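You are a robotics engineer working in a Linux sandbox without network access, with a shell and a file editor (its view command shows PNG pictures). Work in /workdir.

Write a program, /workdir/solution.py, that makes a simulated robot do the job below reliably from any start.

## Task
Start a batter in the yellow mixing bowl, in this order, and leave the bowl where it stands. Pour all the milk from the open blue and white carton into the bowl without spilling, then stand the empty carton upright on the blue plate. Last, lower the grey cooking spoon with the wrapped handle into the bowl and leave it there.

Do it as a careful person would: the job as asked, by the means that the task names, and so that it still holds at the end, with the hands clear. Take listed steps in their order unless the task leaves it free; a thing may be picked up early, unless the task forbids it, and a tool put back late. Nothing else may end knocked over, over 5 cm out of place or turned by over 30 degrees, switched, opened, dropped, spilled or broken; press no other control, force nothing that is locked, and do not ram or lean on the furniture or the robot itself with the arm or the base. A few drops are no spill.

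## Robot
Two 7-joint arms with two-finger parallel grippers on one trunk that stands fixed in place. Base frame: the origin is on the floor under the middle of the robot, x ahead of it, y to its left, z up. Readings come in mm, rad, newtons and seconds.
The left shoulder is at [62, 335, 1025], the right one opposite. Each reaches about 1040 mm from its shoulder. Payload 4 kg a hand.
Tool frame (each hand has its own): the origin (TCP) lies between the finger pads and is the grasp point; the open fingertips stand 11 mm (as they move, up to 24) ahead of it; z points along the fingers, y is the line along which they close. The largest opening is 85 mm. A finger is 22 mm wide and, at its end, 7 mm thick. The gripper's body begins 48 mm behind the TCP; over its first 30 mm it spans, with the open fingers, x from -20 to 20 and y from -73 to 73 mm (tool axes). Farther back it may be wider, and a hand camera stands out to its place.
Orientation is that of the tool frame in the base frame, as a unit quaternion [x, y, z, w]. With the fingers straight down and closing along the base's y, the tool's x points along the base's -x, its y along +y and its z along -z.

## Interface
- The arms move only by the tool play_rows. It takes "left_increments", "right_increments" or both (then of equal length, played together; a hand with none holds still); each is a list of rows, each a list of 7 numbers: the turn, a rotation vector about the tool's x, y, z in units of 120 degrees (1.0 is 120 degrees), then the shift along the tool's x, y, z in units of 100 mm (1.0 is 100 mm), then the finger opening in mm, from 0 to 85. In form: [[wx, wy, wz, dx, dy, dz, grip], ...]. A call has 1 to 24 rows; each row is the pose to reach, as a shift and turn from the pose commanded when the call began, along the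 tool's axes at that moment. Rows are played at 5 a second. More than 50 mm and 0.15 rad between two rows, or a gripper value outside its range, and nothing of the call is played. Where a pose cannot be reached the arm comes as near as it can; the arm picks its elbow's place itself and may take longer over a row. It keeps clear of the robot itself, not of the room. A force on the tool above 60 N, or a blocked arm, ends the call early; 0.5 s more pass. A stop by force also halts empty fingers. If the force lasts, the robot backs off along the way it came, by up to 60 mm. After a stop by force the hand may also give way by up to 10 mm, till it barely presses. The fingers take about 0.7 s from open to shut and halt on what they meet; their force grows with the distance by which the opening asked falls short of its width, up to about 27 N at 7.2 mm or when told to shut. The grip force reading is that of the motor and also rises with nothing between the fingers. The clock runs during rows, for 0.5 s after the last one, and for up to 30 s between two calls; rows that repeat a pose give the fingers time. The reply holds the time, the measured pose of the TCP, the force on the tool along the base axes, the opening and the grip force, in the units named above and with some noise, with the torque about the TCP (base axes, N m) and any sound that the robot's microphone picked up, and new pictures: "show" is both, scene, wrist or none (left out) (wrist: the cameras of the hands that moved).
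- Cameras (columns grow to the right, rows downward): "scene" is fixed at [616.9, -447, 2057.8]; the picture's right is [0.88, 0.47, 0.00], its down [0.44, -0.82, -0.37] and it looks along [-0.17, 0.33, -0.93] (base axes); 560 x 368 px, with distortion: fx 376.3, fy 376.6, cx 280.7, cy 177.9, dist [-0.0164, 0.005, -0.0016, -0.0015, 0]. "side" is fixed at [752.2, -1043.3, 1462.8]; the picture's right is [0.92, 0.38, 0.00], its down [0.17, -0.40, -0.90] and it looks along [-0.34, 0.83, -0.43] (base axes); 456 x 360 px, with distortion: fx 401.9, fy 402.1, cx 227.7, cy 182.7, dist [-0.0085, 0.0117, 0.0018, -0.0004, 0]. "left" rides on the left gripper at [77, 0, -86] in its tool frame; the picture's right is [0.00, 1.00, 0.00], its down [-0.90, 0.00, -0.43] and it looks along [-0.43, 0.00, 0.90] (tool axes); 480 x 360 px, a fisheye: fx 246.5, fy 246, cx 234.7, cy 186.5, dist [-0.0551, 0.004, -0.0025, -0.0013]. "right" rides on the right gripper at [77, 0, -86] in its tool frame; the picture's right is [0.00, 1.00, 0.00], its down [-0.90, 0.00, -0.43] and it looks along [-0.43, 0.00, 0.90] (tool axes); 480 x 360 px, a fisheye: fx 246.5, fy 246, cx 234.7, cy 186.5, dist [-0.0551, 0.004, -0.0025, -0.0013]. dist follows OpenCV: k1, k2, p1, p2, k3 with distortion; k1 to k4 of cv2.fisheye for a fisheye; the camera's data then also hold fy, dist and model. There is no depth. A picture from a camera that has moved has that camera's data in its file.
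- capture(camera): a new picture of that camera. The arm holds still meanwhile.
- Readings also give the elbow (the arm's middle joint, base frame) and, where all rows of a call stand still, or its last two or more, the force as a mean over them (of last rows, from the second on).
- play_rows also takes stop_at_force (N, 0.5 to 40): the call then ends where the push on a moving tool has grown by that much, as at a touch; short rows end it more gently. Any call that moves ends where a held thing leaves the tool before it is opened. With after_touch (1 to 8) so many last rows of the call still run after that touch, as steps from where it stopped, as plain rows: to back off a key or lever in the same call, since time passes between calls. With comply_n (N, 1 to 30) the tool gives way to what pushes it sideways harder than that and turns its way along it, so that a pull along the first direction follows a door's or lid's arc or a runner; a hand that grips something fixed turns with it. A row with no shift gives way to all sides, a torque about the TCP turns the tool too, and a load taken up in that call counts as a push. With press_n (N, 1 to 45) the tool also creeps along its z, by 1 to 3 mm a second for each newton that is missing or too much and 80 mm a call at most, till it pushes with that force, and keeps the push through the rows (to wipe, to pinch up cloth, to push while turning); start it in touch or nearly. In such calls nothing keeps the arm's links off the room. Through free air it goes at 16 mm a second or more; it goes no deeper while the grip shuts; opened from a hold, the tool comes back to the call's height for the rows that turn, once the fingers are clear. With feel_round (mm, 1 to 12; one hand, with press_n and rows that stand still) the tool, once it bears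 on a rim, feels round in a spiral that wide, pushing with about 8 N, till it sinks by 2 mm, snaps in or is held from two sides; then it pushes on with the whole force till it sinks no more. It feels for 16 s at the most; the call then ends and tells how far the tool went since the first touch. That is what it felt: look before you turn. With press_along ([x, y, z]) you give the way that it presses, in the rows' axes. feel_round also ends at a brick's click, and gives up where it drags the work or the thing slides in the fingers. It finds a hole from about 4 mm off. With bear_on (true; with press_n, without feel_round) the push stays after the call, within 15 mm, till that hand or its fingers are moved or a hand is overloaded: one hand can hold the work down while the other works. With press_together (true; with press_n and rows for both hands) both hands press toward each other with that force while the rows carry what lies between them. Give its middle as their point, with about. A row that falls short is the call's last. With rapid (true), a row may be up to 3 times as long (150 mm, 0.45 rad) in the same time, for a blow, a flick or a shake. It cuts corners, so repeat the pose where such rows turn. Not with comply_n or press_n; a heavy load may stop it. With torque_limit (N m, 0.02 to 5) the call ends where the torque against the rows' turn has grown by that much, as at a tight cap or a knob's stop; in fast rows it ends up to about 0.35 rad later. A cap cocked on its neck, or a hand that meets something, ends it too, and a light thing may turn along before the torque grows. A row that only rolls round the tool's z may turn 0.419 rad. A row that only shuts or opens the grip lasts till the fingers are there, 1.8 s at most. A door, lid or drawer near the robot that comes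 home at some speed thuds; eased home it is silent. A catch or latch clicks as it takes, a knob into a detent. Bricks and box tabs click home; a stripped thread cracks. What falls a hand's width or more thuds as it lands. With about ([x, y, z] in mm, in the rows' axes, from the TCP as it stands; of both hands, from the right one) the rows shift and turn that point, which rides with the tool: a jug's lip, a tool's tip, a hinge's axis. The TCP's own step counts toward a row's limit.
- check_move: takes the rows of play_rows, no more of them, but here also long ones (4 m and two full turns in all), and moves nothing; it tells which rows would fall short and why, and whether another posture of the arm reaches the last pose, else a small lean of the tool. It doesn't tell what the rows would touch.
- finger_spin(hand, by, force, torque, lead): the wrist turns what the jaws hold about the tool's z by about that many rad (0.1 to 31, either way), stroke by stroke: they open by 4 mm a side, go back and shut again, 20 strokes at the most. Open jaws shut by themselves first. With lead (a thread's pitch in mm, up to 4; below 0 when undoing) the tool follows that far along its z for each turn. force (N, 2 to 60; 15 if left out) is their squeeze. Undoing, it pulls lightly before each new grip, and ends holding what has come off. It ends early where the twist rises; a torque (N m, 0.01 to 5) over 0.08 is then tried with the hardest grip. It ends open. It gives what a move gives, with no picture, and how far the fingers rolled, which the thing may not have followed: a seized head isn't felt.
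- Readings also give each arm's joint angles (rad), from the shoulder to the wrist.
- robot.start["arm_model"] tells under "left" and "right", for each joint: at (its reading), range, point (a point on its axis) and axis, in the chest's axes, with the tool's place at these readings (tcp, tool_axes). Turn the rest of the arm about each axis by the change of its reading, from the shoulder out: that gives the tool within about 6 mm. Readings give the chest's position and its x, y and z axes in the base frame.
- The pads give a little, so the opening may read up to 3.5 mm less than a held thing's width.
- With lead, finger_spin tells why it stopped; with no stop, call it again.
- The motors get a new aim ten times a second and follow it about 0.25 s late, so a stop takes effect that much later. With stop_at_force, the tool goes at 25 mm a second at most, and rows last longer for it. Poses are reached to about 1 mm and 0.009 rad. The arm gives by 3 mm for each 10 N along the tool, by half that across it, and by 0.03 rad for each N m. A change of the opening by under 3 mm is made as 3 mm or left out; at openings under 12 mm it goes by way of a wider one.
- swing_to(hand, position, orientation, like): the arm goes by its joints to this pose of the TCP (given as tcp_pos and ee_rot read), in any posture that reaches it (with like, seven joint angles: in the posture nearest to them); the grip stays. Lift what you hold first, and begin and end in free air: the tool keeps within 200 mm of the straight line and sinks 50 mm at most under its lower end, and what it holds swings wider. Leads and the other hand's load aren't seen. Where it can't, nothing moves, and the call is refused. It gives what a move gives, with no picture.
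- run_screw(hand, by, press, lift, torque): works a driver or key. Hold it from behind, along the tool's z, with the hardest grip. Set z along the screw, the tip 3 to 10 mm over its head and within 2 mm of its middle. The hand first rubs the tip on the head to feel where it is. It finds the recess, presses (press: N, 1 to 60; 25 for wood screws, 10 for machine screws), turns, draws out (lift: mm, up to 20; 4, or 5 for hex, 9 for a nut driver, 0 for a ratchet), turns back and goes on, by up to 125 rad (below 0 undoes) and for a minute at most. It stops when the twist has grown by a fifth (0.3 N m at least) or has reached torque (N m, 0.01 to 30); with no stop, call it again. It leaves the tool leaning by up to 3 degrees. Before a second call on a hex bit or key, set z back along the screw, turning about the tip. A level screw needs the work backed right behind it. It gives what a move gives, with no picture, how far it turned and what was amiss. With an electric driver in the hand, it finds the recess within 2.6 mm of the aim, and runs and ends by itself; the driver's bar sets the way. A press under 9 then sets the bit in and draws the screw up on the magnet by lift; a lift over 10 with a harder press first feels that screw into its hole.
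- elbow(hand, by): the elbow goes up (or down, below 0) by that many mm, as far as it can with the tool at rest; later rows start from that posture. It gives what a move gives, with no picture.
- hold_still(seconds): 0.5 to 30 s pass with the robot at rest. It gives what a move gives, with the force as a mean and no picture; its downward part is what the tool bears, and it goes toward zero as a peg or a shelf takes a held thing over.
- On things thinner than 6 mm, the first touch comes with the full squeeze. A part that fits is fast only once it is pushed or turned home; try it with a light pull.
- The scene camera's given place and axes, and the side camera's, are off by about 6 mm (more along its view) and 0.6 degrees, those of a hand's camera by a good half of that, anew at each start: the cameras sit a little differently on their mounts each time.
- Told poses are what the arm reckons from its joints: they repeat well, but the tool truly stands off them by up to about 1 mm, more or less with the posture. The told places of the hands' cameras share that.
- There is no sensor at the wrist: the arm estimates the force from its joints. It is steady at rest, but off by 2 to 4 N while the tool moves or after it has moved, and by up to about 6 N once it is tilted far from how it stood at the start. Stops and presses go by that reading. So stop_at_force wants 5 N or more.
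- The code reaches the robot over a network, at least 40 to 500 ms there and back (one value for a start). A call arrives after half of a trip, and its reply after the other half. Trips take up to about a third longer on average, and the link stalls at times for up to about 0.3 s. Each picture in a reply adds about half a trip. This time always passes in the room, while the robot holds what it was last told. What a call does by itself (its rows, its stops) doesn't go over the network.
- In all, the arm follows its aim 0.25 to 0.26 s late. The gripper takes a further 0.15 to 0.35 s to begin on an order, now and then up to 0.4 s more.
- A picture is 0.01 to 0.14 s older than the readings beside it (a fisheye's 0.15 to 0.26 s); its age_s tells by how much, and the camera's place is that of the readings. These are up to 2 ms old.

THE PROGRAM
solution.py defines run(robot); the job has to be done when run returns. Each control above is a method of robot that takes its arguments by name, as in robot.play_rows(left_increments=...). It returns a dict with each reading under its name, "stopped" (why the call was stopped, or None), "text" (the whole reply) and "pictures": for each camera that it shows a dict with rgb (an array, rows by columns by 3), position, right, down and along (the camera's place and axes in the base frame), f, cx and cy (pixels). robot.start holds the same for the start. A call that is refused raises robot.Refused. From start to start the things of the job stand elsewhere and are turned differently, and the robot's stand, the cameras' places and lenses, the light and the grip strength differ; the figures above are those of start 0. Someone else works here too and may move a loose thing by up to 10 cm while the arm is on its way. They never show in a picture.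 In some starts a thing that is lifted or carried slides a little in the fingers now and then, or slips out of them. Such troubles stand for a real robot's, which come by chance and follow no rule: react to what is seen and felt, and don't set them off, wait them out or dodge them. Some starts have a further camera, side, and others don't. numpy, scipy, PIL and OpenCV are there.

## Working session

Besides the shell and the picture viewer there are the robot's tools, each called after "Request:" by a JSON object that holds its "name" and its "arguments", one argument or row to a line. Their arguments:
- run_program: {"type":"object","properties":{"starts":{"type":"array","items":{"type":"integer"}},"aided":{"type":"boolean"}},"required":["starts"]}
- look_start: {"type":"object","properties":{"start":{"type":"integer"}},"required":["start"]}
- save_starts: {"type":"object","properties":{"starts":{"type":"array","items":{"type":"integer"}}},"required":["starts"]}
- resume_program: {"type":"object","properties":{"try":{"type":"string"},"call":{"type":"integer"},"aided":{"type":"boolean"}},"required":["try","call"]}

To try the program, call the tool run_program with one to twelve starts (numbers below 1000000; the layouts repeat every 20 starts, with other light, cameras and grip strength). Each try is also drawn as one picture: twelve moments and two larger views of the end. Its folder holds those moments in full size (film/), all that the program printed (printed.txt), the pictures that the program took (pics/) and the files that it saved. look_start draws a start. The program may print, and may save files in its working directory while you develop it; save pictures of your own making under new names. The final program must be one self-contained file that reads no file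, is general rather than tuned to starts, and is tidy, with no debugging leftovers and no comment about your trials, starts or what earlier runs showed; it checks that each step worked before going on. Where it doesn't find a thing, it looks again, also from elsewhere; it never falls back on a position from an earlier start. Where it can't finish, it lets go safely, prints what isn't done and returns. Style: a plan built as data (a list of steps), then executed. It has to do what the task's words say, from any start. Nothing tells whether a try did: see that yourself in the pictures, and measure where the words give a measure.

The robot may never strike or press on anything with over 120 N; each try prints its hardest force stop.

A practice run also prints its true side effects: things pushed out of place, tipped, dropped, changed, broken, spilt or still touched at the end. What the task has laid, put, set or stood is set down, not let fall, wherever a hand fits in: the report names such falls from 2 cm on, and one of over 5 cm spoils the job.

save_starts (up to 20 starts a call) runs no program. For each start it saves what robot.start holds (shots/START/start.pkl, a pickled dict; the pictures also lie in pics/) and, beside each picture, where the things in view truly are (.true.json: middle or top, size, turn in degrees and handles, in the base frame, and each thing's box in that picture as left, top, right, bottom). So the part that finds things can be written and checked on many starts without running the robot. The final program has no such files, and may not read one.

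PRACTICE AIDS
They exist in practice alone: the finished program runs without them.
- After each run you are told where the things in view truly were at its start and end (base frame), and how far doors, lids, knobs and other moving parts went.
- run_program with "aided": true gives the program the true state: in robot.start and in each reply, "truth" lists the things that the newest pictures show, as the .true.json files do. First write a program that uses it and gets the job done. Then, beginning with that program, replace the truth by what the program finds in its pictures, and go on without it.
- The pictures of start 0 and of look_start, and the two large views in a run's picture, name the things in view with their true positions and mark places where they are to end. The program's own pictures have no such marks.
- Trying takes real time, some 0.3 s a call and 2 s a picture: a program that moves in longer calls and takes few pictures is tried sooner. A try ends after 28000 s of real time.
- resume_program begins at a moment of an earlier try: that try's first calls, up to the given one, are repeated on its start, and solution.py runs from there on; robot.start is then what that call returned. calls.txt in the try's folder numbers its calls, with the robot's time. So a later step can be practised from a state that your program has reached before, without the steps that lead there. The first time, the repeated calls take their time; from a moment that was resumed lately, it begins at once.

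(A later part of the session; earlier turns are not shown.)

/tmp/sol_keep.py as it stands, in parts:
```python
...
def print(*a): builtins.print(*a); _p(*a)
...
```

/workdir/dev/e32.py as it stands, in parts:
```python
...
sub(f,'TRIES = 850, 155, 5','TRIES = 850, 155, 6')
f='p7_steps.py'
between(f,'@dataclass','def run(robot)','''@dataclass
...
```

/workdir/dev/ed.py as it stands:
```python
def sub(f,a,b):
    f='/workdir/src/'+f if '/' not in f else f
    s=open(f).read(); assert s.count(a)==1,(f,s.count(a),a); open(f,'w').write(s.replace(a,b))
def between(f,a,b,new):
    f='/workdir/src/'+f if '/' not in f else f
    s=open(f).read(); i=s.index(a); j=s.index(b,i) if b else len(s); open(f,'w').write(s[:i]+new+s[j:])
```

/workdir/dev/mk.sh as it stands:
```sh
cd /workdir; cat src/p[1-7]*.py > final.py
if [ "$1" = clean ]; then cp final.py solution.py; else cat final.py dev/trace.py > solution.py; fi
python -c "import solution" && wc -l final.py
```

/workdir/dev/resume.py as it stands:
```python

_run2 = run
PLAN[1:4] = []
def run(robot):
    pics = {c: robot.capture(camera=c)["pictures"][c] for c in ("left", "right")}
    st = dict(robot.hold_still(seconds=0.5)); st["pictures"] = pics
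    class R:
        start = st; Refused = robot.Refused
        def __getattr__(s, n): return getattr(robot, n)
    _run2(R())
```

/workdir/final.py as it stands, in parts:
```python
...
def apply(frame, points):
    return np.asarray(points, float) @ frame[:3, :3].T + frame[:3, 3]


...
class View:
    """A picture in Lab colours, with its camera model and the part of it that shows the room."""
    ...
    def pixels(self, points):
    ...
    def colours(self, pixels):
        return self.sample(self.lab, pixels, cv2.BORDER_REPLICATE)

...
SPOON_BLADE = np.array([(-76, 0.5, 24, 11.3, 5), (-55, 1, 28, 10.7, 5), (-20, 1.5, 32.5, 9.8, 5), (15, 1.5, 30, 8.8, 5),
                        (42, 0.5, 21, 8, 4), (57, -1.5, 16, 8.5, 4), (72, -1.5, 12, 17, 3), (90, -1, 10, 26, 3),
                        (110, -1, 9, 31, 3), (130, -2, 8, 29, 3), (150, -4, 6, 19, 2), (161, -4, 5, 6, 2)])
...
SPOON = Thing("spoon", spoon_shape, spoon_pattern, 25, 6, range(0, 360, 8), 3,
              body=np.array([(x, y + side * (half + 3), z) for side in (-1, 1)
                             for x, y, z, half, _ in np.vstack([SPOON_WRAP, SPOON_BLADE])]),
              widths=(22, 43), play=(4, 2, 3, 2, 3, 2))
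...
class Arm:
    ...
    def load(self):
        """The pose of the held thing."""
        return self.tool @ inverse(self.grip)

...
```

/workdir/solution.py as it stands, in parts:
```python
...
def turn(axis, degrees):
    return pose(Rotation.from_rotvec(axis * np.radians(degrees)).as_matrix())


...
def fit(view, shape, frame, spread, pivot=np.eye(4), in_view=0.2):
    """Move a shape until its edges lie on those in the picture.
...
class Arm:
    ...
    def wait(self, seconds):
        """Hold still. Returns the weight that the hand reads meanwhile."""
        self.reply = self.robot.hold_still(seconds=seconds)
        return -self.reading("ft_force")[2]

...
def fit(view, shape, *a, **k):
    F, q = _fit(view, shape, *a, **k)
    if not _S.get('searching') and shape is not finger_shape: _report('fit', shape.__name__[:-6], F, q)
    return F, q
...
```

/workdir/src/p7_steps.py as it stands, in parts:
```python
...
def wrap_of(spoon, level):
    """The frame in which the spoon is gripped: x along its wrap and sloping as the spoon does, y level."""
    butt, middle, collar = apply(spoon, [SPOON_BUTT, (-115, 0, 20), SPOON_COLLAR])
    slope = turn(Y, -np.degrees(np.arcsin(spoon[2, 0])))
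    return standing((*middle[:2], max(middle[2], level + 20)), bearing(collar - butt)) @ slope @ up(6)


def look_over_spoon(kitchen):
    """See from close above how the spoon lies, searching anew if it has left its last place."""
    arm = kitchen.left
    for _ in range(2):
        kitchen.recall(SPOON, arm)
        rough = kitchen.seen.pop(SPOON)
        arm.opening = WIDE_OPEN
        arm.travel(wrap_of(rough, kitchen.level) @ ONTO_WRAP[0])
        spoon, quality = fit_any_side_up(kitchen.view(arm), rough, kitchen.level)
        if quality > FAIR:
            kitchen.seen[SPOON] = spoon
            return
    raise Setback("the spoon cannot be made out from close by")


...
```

View /workdir/runs/036_start102/film.png

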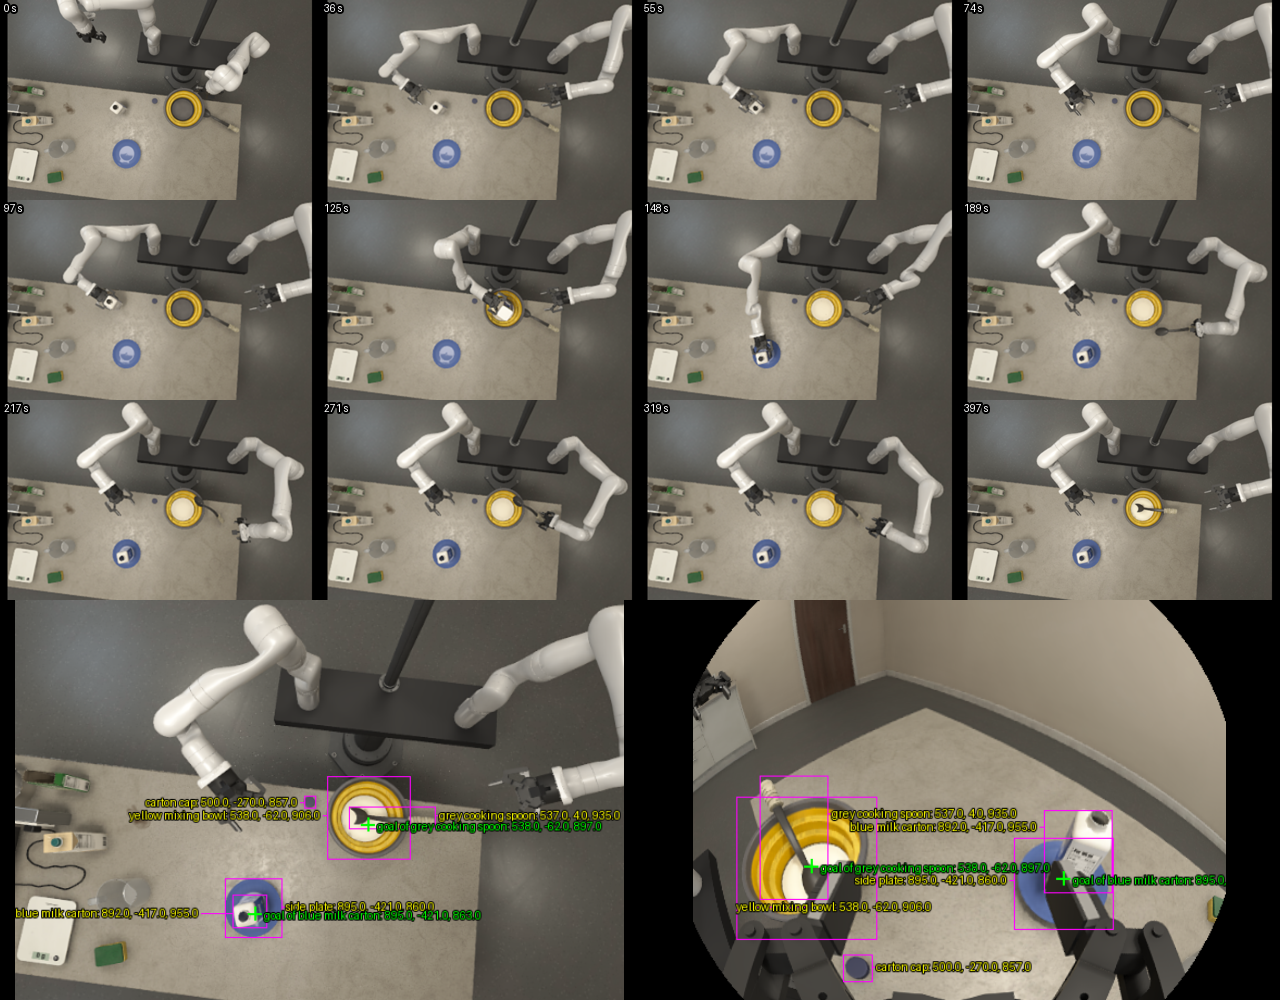

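```bash
cd /workdir/dev; cat t27.py | head -40; cat t33.py; cat > t34.py <<'E'
import sys, pickle, glob, cv2, numpy as np
sys.path.insert(0,'..')
from final import *
for d in sorted(glob.glob('../runs/'+sys.argv[1]+'_start*')):
    L=pickle.load(open(d+'/log.pkl','rb'))
    idx=[i for i,e in enumerate(L) if 'check_spoon' in e['tag']]
    first=None
    for i in idx:
        e=L[i]; p=dict(e['pic']); p['rgb']=cv2.imdecode(p['rgb'],1)
        v=View(p, apply(e['T'],e['mount']))
        if e.get('fits'):
            first=v; sp=e['fits'][-1][1]
            pix=v.pixels(apply(sp,np.vstack([SPOON.body,SPOON_BLADE[:,:3]])))
            print(d[8:],i,'first',e['t'],p.get('age_s'),np.round(e['T'][:3,3],1), e['truth'].get('spoon',{}).get('centre'), e['truth'].get('spoon',{}).get('tilt'))
            im0=p['rgb']
        else:
            ch=v.colours(pix)-first.colours(pix)
            sh,_=cv2.phaseCorrelate(first.lab[...,0],v.lab[...,0])
            print('     ',i,e['t'],p.get('age_s'),np.round(e['T'][:3,3],1),round(float(abs(ch[:,0]-np.median(ch[:,0])).mean()),1),np.round(sh,2), e['truth'].get('spoon',{}).get('centre'), e['truth'].get('spoon',{}).get('tilt'))
            if '102' in d: cv2.imwrite('../pics/z.png',np.hstack([im0,p['rgb'],cv2.absdiff(im0,p['rgb'])*3])[...,::-1])
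E
python t34.py 036
```

```text
from vis import *
import time
def V(e):
    v=View(e['pic'],apply(e['T'],e['mount']))
    for b in hand_blocks(e['w']): v.hide(apply(e['T'],b))
    return v
def show(F): return f"{apply(F,(0,0,18))} {Rotation.from_matrix(F[:3,:3]).as_euler('ZYX',degrees=True)}"
if __name__=='__main__':
  L=logs('028_start100')
  for i in (42,44,46,48,50):
    e=L[i]; t=time.time(); v=V(e)
    C=propped_candidates(v,e['seen']['bowl']); print(i,round(time.time()-t,2),e['truth']['spoon']['centre'])
    for c in C:
        t=time.time(); F,q=fit_any_side_up(v,c,0.6); print('   ',show(c),'->',round(q,2),show(F),round(time.time()-t,2))
from t27 import *
def load(f):
    d=json.load(open(f[:-4]+'.json')); d['rgb']=cv2.imread(f)[...,::-1]; return View(d)
fs=sorted(f for f in glob.glob('/workdir/runs/031_start108/pics/*left.png'))[-40:]
e=logs('030_start108')[56]; F=e['fits'][0][1]; v0=V(e)
px=v0.pixels(apply(F,np.vstack([SPOON.body,SPOON_BLADE[:,:3]])))
C=[load(f).colours(px)[:,0] for f in fs]
print([round(float(abs(a-b-np.median(a-b)).mean()),1) for a,b in zip(C,C[1:])])
for run in sorted(glob.glob('/workdir/runs/030_*')):
    L=logs(run.split('/')[-1])
    for a,b in zip(L,L[1:]):
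        if a['cam']==b['cam']=='left' and np.allclose(a['T'],b['T'],atol=.5) and 'locate' in b['tag'] and 'lay' in a['tag']:
            F=a['held'][0][1]; va,vb=V(a),V(b); px=va.pixels(apply(F,np.vstack([SPOON.body,SPOON_BLADE[:,:3]]))); px=px[va.shows(px)]
            d=va.colours(px)[:,0]-vb.colours(px)[:,0]; print(a['run'][-3:],round(float(np.median(d)),1),round(float(abs(d-np.median(d)).mean()),1),end=' | ')
036_start102 88 first 385.2 0.169 [ 393.9  142.1 1166.4] [537.0, 4.0, 935.0] 27
      89 386.4 0.179 [ 394.1  142.5 1166.6] 5.1 [-0.38 -0.92] [537.0, 4.0, 935.0] 27
036_start103 75 first 278.6 0.217 [ 388.9  188.2 1168.2] [526.0, 50.0, 947.0] 11
      76 279.7 0.196 [ 388.8  188.2 1168.2] 2.4 [-0.23  0.28] [526.0, 50.0, 947.0] 11
      77 281.2 0.221 [ 388.8  188.2 1168.1] 2.5 [-0.2   0.28] [526.0, 50.0, 947.0] 11
      78 282.9 0.225 [ 388.8  188.2 1168.1] 2.3 [-0.22  0.27] [526.0, 50.0, 947.0] 11
036_start105 59 first 229.1 0.239 [ 392.7  185.  1169.6] [539.0, 52.0, 937.0] 20
      60 230.3 0.25 [ 392.9  184.9 1169.4] 3.8 [-0.19 -0.58] [539.0, 52.0, 937.0] 20
      61 231.8 0.251 [ 392.9  184.9 1169.4] 3.4 [-0.17 -0.55] [539.0, 52.0, 937.0] 20
      62 233.7 0.248 [ 392.9  184.9 1169.4] 3.5 [-0.18 -0.57] [539.0, 52.0, 937.0] 20
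036_start108 57 first 247.4 0.189 [ 390.5  236.5 1166.6] [539.0, 103.0, 937.0] 20
      58 249.0 0.193 [ 390.9  236.3 1166.7] 2.4 [-0.01 -0.32] [539.0, 103.0, 937.0] 20
      59 251.0 0.211 [ 390.8  236.3 1166.8] 2.1 [-0.01 -0.32] [539.0, 103.0, 937.0] 20
      60 253.2 0.201 [ 390.9  236.3 1166.8] 2.2 [-0.01 -0.32] [539.0, 103.0, 937.0] 20
036_start111 55 first 217.3 0.208 [ 392.5  183.7 1170.3] [538.0, 48.0, 950.0] 158
      56 219.0 0.186 [ 393.  184. 1170.] 3.2 [ 0.09 -0.72] [538.0, 48.0, 950.0] 158
      57 220.7 0.195 [ 393.   184.  1170.1] 3.3 [ 0.09 -0.73] [538.0, 48.0, 950.0] 158
      58 222.6 0.202 [ 393.   184.  1170.1] 3.7 [ 0.1  -0.72] [538.0, 48.0, 950.0] 158
036_start112 57 first 263.6 0.252 [ 440.7  235.3 1168.2] [587.0, 102.0, 935.0] 27
      58 265.4 0.244 [ 440.7  235.4 1168.2] 2.0 [0.01 0.02] [587.0, 102.0, 935.0] 27
      59 267.4 0.226 [ 440.7  235.4 1168.2] 0.5 [0.   0.01] [587.0, 102.0, 935.0] 27
      60 269.7 0.227 [ 440.7  235.4 1168.2] 0.6 [-0.    0.01] [587.0, 102.0, 935.0] 27
036_start113 59 first 238.4 0.188 [ 395.6  135.7 1161. ] [538.0, 3.0, 935.0] 28
      60 239.9 0.189 [ 395.7  135.6 1161.3] 1.5 [-0.08 -0.29] [538.0, 3.0, 935.0] 28
      61 241.6 0.194 [ 395.6  135.6 1161.3] 1.4 [-0.09 -0.26] [538.0, 3.0, 935.0] 28
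      62 243.6 0.18 [ 395.6  135.6 1161.3] 1.3 [-0.1  -0.26] [538.0, 3.0, 935.0] 28
```

View /workdir/pics/z.png

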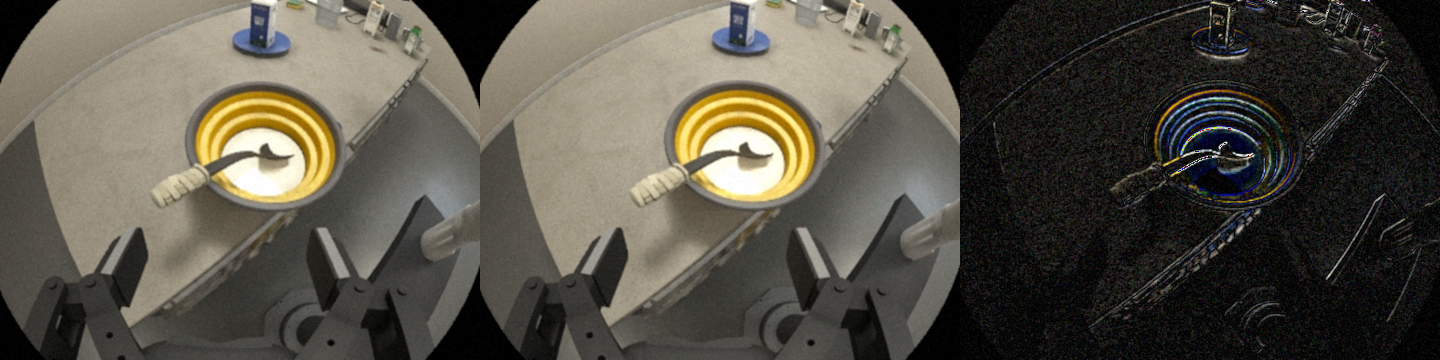

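```bash
cd /workdir/dev; python - <<'E'
from ed import *
sub('p7_steps.py','''    """The frame in which the spoon is gripped: x along its wrap and sloping as the spoon does, y level."""''','''    """The frame in which the spoon is gripped: x along its wrap, rising if the head is propped up, y level."""''')
sub('p7_steps.py','''    slope = turn(Y, -np.degrees(np.arcsin(spoon[2, 0])))''','''    slope = turn(Y, -np.degrees(np.arcsin(max(spoon[2, 0], 0))))''')
sub('p7_steps.py','''    arm = kitchen.left
    view = kitchen.view(arm)
    spoon, quality = fit(view, spoon_shape, kitchen.seen[SPOON], (4''','''    arm = kitchen.left
    arm.wait(1.5)
    view = kitchen.view(arm)
    spoon, quality = fit(view, spoon_shape, kitchen.seen[SPOON], (4''')
E
cd ..; bash dev/mk.sh; cat dev/resume.py >> solution.py; sed -n 150,160p runs/030_start108/calls.txt | cut -c1-150;  sed 's/ el \[.*//' runs/036_start116/trace.txt | cut -c1-200 | head -120
```

```text
1133 final.py
150 241.1 s play_rows
151 242.4 s play_rows
152 244.7 s play_rows
153 247.2 s play_rows
154 247.4 s check_move
155 250.6 s play_rows
156 250.8 s capture
       #0 survey/spot scene search bowl q0.99 [495.6 -62.2 906.4] yaw 0 lean 0.0 pitch -0 ERR [ 7.6 -1.2  0.4] true yaw 90.0 tilt 0
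       #0 survey/spot scene search plate q1.00 [897.1 -61.2 860. ] yaw 0 lean 0.0 pitch -0 ERR [8.1 2.8 0. ] true yaw -97.0 tilt 0
       #0 survey/spot scene search carton q0.71 [ 689.8 -304.3  948.3] yaw 33 lean 0.0 pitch -0 ERR [8.8 0.7 0.3] true yaw -59.0 tilt 0
       #0 survey/spot scene search spoon q0.85 [542.1 205.6 868. ] yaw -112 lean 0.0 pitch -0 ERR [ 4.1 -2.4  0. ] true yaw -112.0 tilt 8
   6.4 survey/swing swing l [ 443  141 1142] w85.3 F[0.2, 0.9, 1.9] 
  21.0 survey/swing swing r [ 600 -400 1220] w85.3 F[-0.9, 2.5, -2.3] 
       #1 survey/locate/glance left fit bowl q0.87 [490.2 -61.  906.4] yaw 0 lean 0.0 pitch -0 ERR [ 2.2 -0.   0.4] true yaw 90.0 tilt 0
       #2 survey/glance left fit bowl q0.86 [490.2 -61.1 906.8] yaw 0 lean 0.0 pitch -0 ERR [ 2.2 -0.1  0.8] true yaw 90.0 tilt 0
  23.4 take_carton/grasp play_ r [ 586 -365 1110] w85.3 F[-0.1, 3.0, -0.1] 
       #3 take_carton/grasp/glance right fit carton q0.86 [ 683.  -302.8  945.9] yaw 31 lean 0.0 pitch -0 ERR [ 2.   2.2 -2.1] true yaw -59.0 tilt 0
  30.9 take_carton/grasp play_ r [ 586 -363  953] w85.3 F[0.5, 1.6, -0.8] 
       #4 take_carton/grasp/glance right fit carton q0.91 [ 686.1 -301.7  948.7] yaw 31 lean 0.0 pitch -0 ERR [5.1 3.3 0.7] true yaw -59.0 tilt 0
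  34.4 take_carton/grasp play_ r [ 634 -332  955] w85.3 F[-1.2, 2.3, -1.1] 
       #5 take_carton/grasp/glance right fit carton q0.92 [ 683.  -303.3  948.4] yaw 33 lean 0.0 pitch -0 ERR [2.  1.7 0.4] true yaw -59.0 tilt 0
  37.2 take_carton/grasp play_ r [ 671 -311  956] w85.3 F[-1.5, 2.4, -0.8] 
       #6 take_carton/grasp/glance right fit carton q0.75 [ 680.9 -305.   948.2] yaw 30 lean 0.0 pitch -0 ERR [-0.1  0.   0.2] true yaw -59.0 tilt 0
  38.8 take_carton/grasp play_ r [ 681 -305  955] w85.3 F[-0.8, 2.4, -1.0] 
  41.1 take_carton/grasp/set_fingers play_ r [ 681 -306  955] w73.3 F[-0.2, 2.3, -1.1] 
       #7 take_carton/grasp/check_grip right fit carton q0.76 [ 681.4 -304.5  948.3] yaw 32 lean 0.3 pitch -0 ERR [0.4 0.5 0.3] true yaw -58.0 tilt 0
  42.8 take_carton/lift play_ r [ 681 -306  969] w73.3 F[-0.7, 2.6, -5.2] 
       #8 take_carton/lift/check_grip right fit carton q0.76 [ 681.4 -304.5  962.4] yaw 32 lean 0.1 pitch -0 ERR [ 0.4  0.5 -0.6] true yaw -58.0 tilt 0
  45.0 take_carton/lift play_ r [ 681 -305 1015] w73.3 F[-0.8, 1.8, -4.8] 
       #9 take_carton/lift/check_grip right fit carton q0.76 [ 681.7 -304.4 1008.4] yaw 32 lean 0.3 pitch -0 ERR [ 0.7  0.6 -0.6] true yaw -58.0 tilt 0
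  47.3 take_carton/lift play_ r [ 682 -304 1081] w0.0 F[0.0, 2.2, -1.1] STOP stopped in row 5 (right hand): the held thing left the tool;
  49.1 take_carton/lift/wait hold_ r [ 682 -304 1081] w0.0 F[0.1, 2.2, -1.1] 
Trying to take the carton: the carton slipped out of the fingers.
  50.4 clear_hand/go_home play_ l [ 443  141 1221] w85.3 F[1.4, 1.9, 1.3] 
  52.5 clear_hand/go_home/swing swing l [ 480  250 1220] w85.3 F[1.3, 0.6, 2.7] 
  53.9 clear_hand/let_go/set_fingers play_ r [ 682 -304 1081] w6.1 F[0.5, 2.0, -1.3] 
  55.5 clear_hand/let_go/set_fingers play_ r [ 682 -304 1081] w64.9 F[0.5, 2.0, -1.3] 
  57.8 clear_hand/let_go play_ r [ 609 -347 1096] w64.9 F[-0.5, 1.7, 0.2] 
  59.7 clear_hand/withdraw play_ r [ 610 -347 1217] w64.9 F[-0.9, 2.3, -1.6] 
  61.2 clear_hand/go_home play_ r [ 610 -347 1219] w84.8 F[-0.4, 2.6, -1.5] 
  63.3 clear_hand/go_home/swing swing r [ 600 -400 1220] w84.8 F[-1.1, 2.4, -2.6] 
  64.9 take_carton/grasp play_ r [ 584 -365 1109] w84.8 F[-1.3, 2.8, -0.8] 
       #10 take_carton/grasp/glance right fit carton q0.26 [ 688.1 -315.   949.2] yaw 35 lean 0.0 pitch -0 ERR [49.1 13.   1.2] true yaw -52.0 tilt 0
Trying to take the carton: the carton is not where it was.
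  66.5 clear_hand/go_home play_ l [ 480  250 1220] w85.3 F[1.5, 1.2, 3.6] 
  67.6 clear_hand/go_home/swing swing l [ 480  250 1220] w85.3 F[1.8, 1.4, 3.4] 
  69.2 clear_hand/go_home play_ r [ 584 -364 1221] w84.8 F[-0.9, 2.6, -0.4] 
  71.2 clear_hand/go_home/swing swing r [ 600 -400 1220] w84.8 F[-0.6, 2.3, -2.0] 
       #11 take_carton/recall/find/spot right search carton q0.98 [ 640.  -325.9  948.2] yaw 38 lean 0.0 pitch -0 ERR [1.  2.1 0.2] true yaw -52.0 tilt 0
  73.6 take_carton/grasp play_ r [ 548 -396 1110] w84.8 F[0.2, 1.3, -0.7] 
       #12 take_carton/grasp/glance right fit carton q0.95 [ 641.8 -324.7  945.2] yaw 38 lean 0.0 pitch -0 ERR [ 2.8  3.3 -2.8] true yaw -52.0 tilt 0
  81.2 take_carton/grasp play_ r [ 551 -395  952] w84.8 F[-1.0, 1.9, -0.7] 
       #13 take_carton/grasp/glance right fit carton q0.94 [ 643.9 -324.5  948.2] yaw 37 lean 0.0 pitch -0 ERR [4.9 3.5 0.2] true yaw -52.0 tilt 0
  84.6 take_carton/grasp play_ r [ 596 -360  955] w84.8 F[-2.0, 2.2, -2.5] 
       #14 take_carton/grasp/glance right fit carton q0.90 [ 641.4 -326.1  948.4] yaw 38 lean 0.0 pitch -0 ERR [2.4 1.9 0.4] true yaw -52.0 tilt 0
  87.4 take_carton/grasp play_ r [ 630 -335  955] w84.8 F[-1.5, 1.7, -0.8] 
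       #15 take_carton/grasp/glance right fit carton q0.73 [ 638.9 -327.9  948.5] yaw 37 lean 0.0 pitch -0 ERR [-0.1  0.1  0.5] true yaw -52.0 tilt 0
  89.0 take_carton/grasp play_ r [ 639 -328  955] w84.8 F[-1.9, 1.7, -1.1] 
  91.1 take_carton/grasp/set_fingers play_ r [ 639 -328  955] w73.3 F[-0.9, 2.1, -1.1] 
       #16 take_carton/grasp/check_grip right fit carton q0.76 [ 639.7 -326.9  948.1] yaw 38 lean 0.3 pitch -0 ERR [0.7 0.1 0.1] true yaw -52.0 tilt 0
  93.0 take_carton/lift play_ r [ 639 -328  970] w73.3 F[-0.7, 1.7, -6.5] 
       #17 take_carton/lift/check_grip right fit carton q0.72 [ 639.9 -326.2  963.2] yaw 39 lean 0.4 pitch -0 ERR [-0.1  0.8 -0.8] true yaw -51.0 tilt 0
  95.2 take_carton/lift play_ r [ 640 -328 1016] w73.3 F[-0.8, 2.2, -6.4] 
       #18 take_carton/lift/check_grip right fit carton q0.74 [ 640.6 -326.9 1009.1] yaw 38 lean 0.2 pitch 0 ERR [0.6 0.1 0.1] true yaw -51.0 tilt 1
  97.7 take_carton/lift play_ r [ 639 -328 1110] w73.3 F[-0.2, 1.1, -6.4] 
       #19 take_carton/lift/check_grip right fit carton q0.76 [ 639.9 -326.6 1103.3] yaw 38 lean 0.1 pitch -0 ERR [0.9 0.4 0.3] true yaw -52.0 tilt 0
 100.7 pour_milk/travel play_ l [ 438  143 1142] w85.3 F[1.3, 1.2, 1.5] 
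       #20 pour_milk/bring/locate/glance left fit bowl q0.85 [490.2 -61.3 906.6] yaw 0 lean 0.0 pitch -0 ERR [ 2.2 -0.3  0.6] true yaw 90.0 tilt 0
 104.5 pour_milk/bring play_ r [ 563  -98 1110] w72.5 F[-0.5, 1.0, -5.5] 
       #21 pour_milk/bring/check_grip right fit carton q0.82 [ 561.5  -97.3 1101.3] yaw 68 lean 2.5 pitch 3 ERR [-0.5  0.7 -0.7] true yaw -22.0 tilt 3
       #22 pour_milk/bring/locate/glance left fit bowl q0.79 [490.2 -61.3 906.6] yaw 0 lean 0.0 pitch -0 ERR [ 2.2 -0.3  0.6] true yaw 90.0 tilt 0
 107.9 pour_milk/bring play_ r [ 609 -118 1097] w72.5 F[0.1, 1.7, -6.1] 
       #23 pour_milk/bring/check_grip right fit carton q0.82 [ 613.1 -119.7 1089.3] yaw 66 lean 35.0 pitch 1 ERR [ 0.1  0.3 -0.7] true yaw -24.0 tilt 35
       #24 pour_milk/bring/locate/glance left fit bowl q0.82 [490.2 -61.2 906.6] yaw 0 lean 0.0 pitch -0 ERR [ 2.2 -0.2  0.6] true yaw 90.0 tilt 0
       floor 32.3 level 850.2 scene error [ 5.5 -1.2  0. ]
 110.8 pour_milk play_ r [ 622 -122 1055] w72.5 F[-0.6, 1.5, -5.4] 
 114.0 pour_milk play_ r [ 627 -125 1061] w72.5 F[-0.3, 1.7, -5.3] 
 117.1 pour_milk play_ r [ 620 -122 1062] w72.5 F[0.5, 2.0, -4.2] 
 119.2 pour_milk play_ r [ 612 -118 1065] w72.9 F[1.0, 0.8, -3.9] 
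 122.4 pour_milk play_ r [ 568  -98 1076] w73.3 F[1.3, 0.9, -2.8] 
 124.7 pour_milk play_ r [ 508  -70 1101] w73.5 F[-0.3, 1.5, -2.5] 
 127.0 pour_milk/wait hold_ r [ 508  -70 1101] w73.5 F[-0.2, 1.3, -2.1] 
 129.2 pour_milk/wait hold_ r [ 508  -70 1101] w73.5 F[-0.1, 1.2, -2.2] 
 132.3 pour_milk play_ r [ 612 -118 1065] w70.8 F[-1.3, 2.6, -2.6] 
 135.5 pour_milk play_ r [ 614 -118 1074] w70.3 F[0.8, 1.2, -2.6] 
 136.7 pour_milk play_ r [ 609 -117 1099] w70.3 F[0.4, 2.1, -3.0] 
       floor 80.8 level 850.2 scene error [ 5.5 -1.2  0. ]
 139.2 pour_milk play_ r [ 565  -97 1113] w70.3 F[0.2, 1.8, -3.0] 
       #27 stand_carton/check_grip right fit carton q0.89 [ 564.4  -98.9 1103.9] yaw 65 lean 2.3 pitch 2 ERR [ 0.4  1.1 -0.1] true yaw -25.0 tilt 3
 142.9 stand_carton/travel play_ l [ 479  147 1154] w85.3 F[2.0, 1.2, 2.2] 
       #28 stand_carton/bring/locate/glance left fit plate q1.00 [891.5 -61.2 860.2] yaw 0 lean 0.0 pitch -0 ERR [2.5 2.8 0.2] true yaw -97.0 tilt 0
 146.7 stand_carton/bring play_ r [ 828  -67 1113] w70.3 F[-0.2, 1.3, -2.4] 
 148.2 stand_carton/bring play_ r [ 891  -60 1111] w70.3 F[-0.8, 2.4, -2.3] 
       #29 stand_carton/bring/check_grip right fit carton q0.94 [ 890.   -61.3 1102. ] yaw 43 lean 0.1 pitch 0 ERR [ 0.   0.7 -1. ] true yaw -47.0 tilt 0
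       #30 stand_carton/bring/locate/glance left fit plate q1.00 [891.6 -61.6 860.2] yaw 0 lean 0.0 pitch -0 ERR [2.6 2.4 0.2] true yaw -97.0 tilt 0
 150.9 stand_carton/bring play_ r [894 -61 991] w70.3 F[-1.1, 2.2, -1.5] 
       #31 stand_carton/bring/check_grip right fit carton q0.86 [892.1 -62.4 981.8] yaw 43 lean 0.1 pitch 0 ERR [ 0.1 -0.4 -0.2] true yaw -47.0 tilt 0
       #32 stand_carton/bring/locate/glance left fit plate q1.00 [891.3 -61.3 860.2] yaw 0 lean 0.0 pitch -0 ERR [2.3 2.7 0.2] true yaw -97.0 tilt 0
 152.7 stand_carton/set_down play_ r [893 -59 990] w70.3 F[-0.4, 1.4, -2.1] 
 155.8 stand_carton/set_down play_ r [893 -60 966] w70.3 F[-0.2, 1.9, -1.2] 
 157.9 stand_carton/set_down play_ r [892 -60 964] w70.3 F[-0.5, 2.4, 0.3] STOP stopped in row 7 (right hand): the force on the tool changed
 159.2 stand_carton/set_down/let_go/set_fingers play_ r [892 -60 963] w76.9 F[-0.5, 2.2, -0.6] 
 160.6 stand_carton/set_down/let_go/set_fingers play_ r [892 -60 963] w82.7 F[-0.6, 2.2, -0.6] 
 162.9 stand_carton/set_down/let_go play_ r [ 830 -119  971] w82.7 F[-0.7, 2.6, -2.1] 
       #33 stand_carton right fit carton q0.88 [890.9 -59.8 954.5] yaw 44 lean 0.8 pitch 0 ERR [-0.1  2.2 -0.5] true yaw -47.0 tilt 0
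 165.3 stand_carton/withdraw play_ r [ 830 -119 1091] w82.7 F[-0.4, 1.5, -2.8] 
 167.0 stand_carton/go_home play_ r [ 830 -119 1220] w82.7 F[0.0, 1.8, -1.9] 
 169.9 stand_carton/go_home/swing swing r [ 600 -400 1220] w82.7 F[-0.5, 0.9, -2.0] 
       #34 stand_carton/locate/glance left fit plate q0.88 [891.4 -61.1 860.2] yaw 0 lean 0.0 pitch -0 ERR [2.4 2.9 0.2] true yaw -97.0 tilt 0
       #35 take_spoon/locate/glance left fit bowl q0.89 [491.3 -61.1 906.6] yaw 0 lean 0.0 pitch -0 ERR [ 3.3 -0.1  0.6] true yaw 90.0 tilt 0
 174.3 take_spoon/look_over_spoon/travel play_ l [ 543  239 1091] w85.3 F[0.9, -0.4, 1.7] 
 175.6 take_spoon/look_over_spoon/travel play_ l [ 558  262 1077] w85.3 F[-0.2, -0.2, 1.5] 
       #36 take_spoon/look_over_spoon left anyside spoon q0.84 [538.9 207.2 866.8] yaw -112 lean 0.5 pitch 0 ERR [ 0.9 -0.8 -1.2] true yaw -112.0 tilt 8
 178.1 take_spoon/grasp play_ l [ 560  261 1075] w85.3 F[0.0, 0.3, 1.5] 
       #37 take_spoon/grasp/glance left fit spoon q0.80 [538.6 206.9 866.8] yaw -112 lean 0.5 pitch 0 ERR [ 0.6 -1.1 -1.2] true yaw -112.0 tilt 8
 184.2 take_spoon/grasp play_ l [581 313 967] w65.1 F[1.0, 0.8, 1.8] 
       #38 take_spoon/grasp/glance left fit spoon q0.94 [538.9 207.2 866.8] yaw -112 lean 0.5 pitch 0 ERR [ 0.9 -0.8 -1.2] true yaw -112.0 tilt 8
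 187.8 take_spoon/grasp play_ l [582 314 906] w65.1 F[1.1, 0.9, 2.2] 
       #39 take_spoon/grasp/glance left fit spoon q0.92 [538.9 207.6 866.8] yaw -112 lean 0.5 pitch 0 ERR [ 0.9 -0.4 -1.2] true yaw -112.0 tilt 8
 190.1 take_spoon/grasp play_ l [580 314 876] w65.1 F[1.5, 1.4, 2.9] 
 192.2 take_spoon/grasp/set_fingers play_ l [581 314 876] w35.7 F[1.6, 1.2, 2.7] 
       #40 take_spoon/grasp/check_grip left fit spoon q0.88 [538.9 207.5 866.9] yaw -112 lean 0.5 pitch 0 ERR [ 0.9 -0.5 -1.1] true yaw -112.0 tilt 8
 193.9 take_spoon/lift play_ l [581 315 889] w35.7 F[1.1, -0.1, -1.9] 
       #41 take_spoon/lift/check_grip left fit spoon q0.97 [538.8 208.6 879.5] yaw -112 lean 0.8 pitch 1 ERR [ 0.8 -0.4 -0.5] true yaw -112.0 tilt 8
 197.4 take_spoon/lift play_ l [581 313 889] w34.9 F[1.6, 0.3, -0.6] 
       #42 take_spoon/lift/check_grip left fit spoon q1.00 [606.9 202.  878.5] yaw -77 lean 4.1 pitch 1 ERR [ 1.9 -0.  -1.5] true yaw -77.0 tilt 13
 199.5 take_spoon/lift play_ l [579 314 936] w34.9 F[1.1, -0.2, 0.2] 
```

Request:
{"name": "resume_program", "arguments": {
  "try": "030_start108",
  "call": 156,
  "aided": true
}}

```text
start 108: the program ran to its end; ended at 394 s after 103 calls; force stops 0; side effects: none; picture: runs/037_start108/film.png
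truly, at the start (base frame, mm): blue milk carton middle [753.0, -359.0, 948.0], turned -98.0 degrees; yellow mixing bowl middle [538.0, 39.0, 906.0], turned 90.0 degrees; side plate middle [874.0, 54.0, 860.0], turned -149.0 degrees; grey cooking spoon middle [588.0, 308.0, 868.0], turned -112.0 degrees
truly, at the end (base frame, mm): blue milk carton middle [877.0, 55.0, 955.0], turned -40.0 degrees; yellow mixing bowl middle [538.0, 30.0, 906.0], turned 91.0 degrees; side plate middle [874.0, 54.0, 860.0], turned -149.0 degrees; grey cooking spoon middle [538.0, 96.0, 935.0], turned -90.0 degrees; carton cap middle [500.0, -170.0, 857.0], turned 90.0 degrees
Trying to lower the spoon into the bowl: the left arm finds no way there.
The milk and the spoon are in the bowl, and the carton stands on the plate.
```

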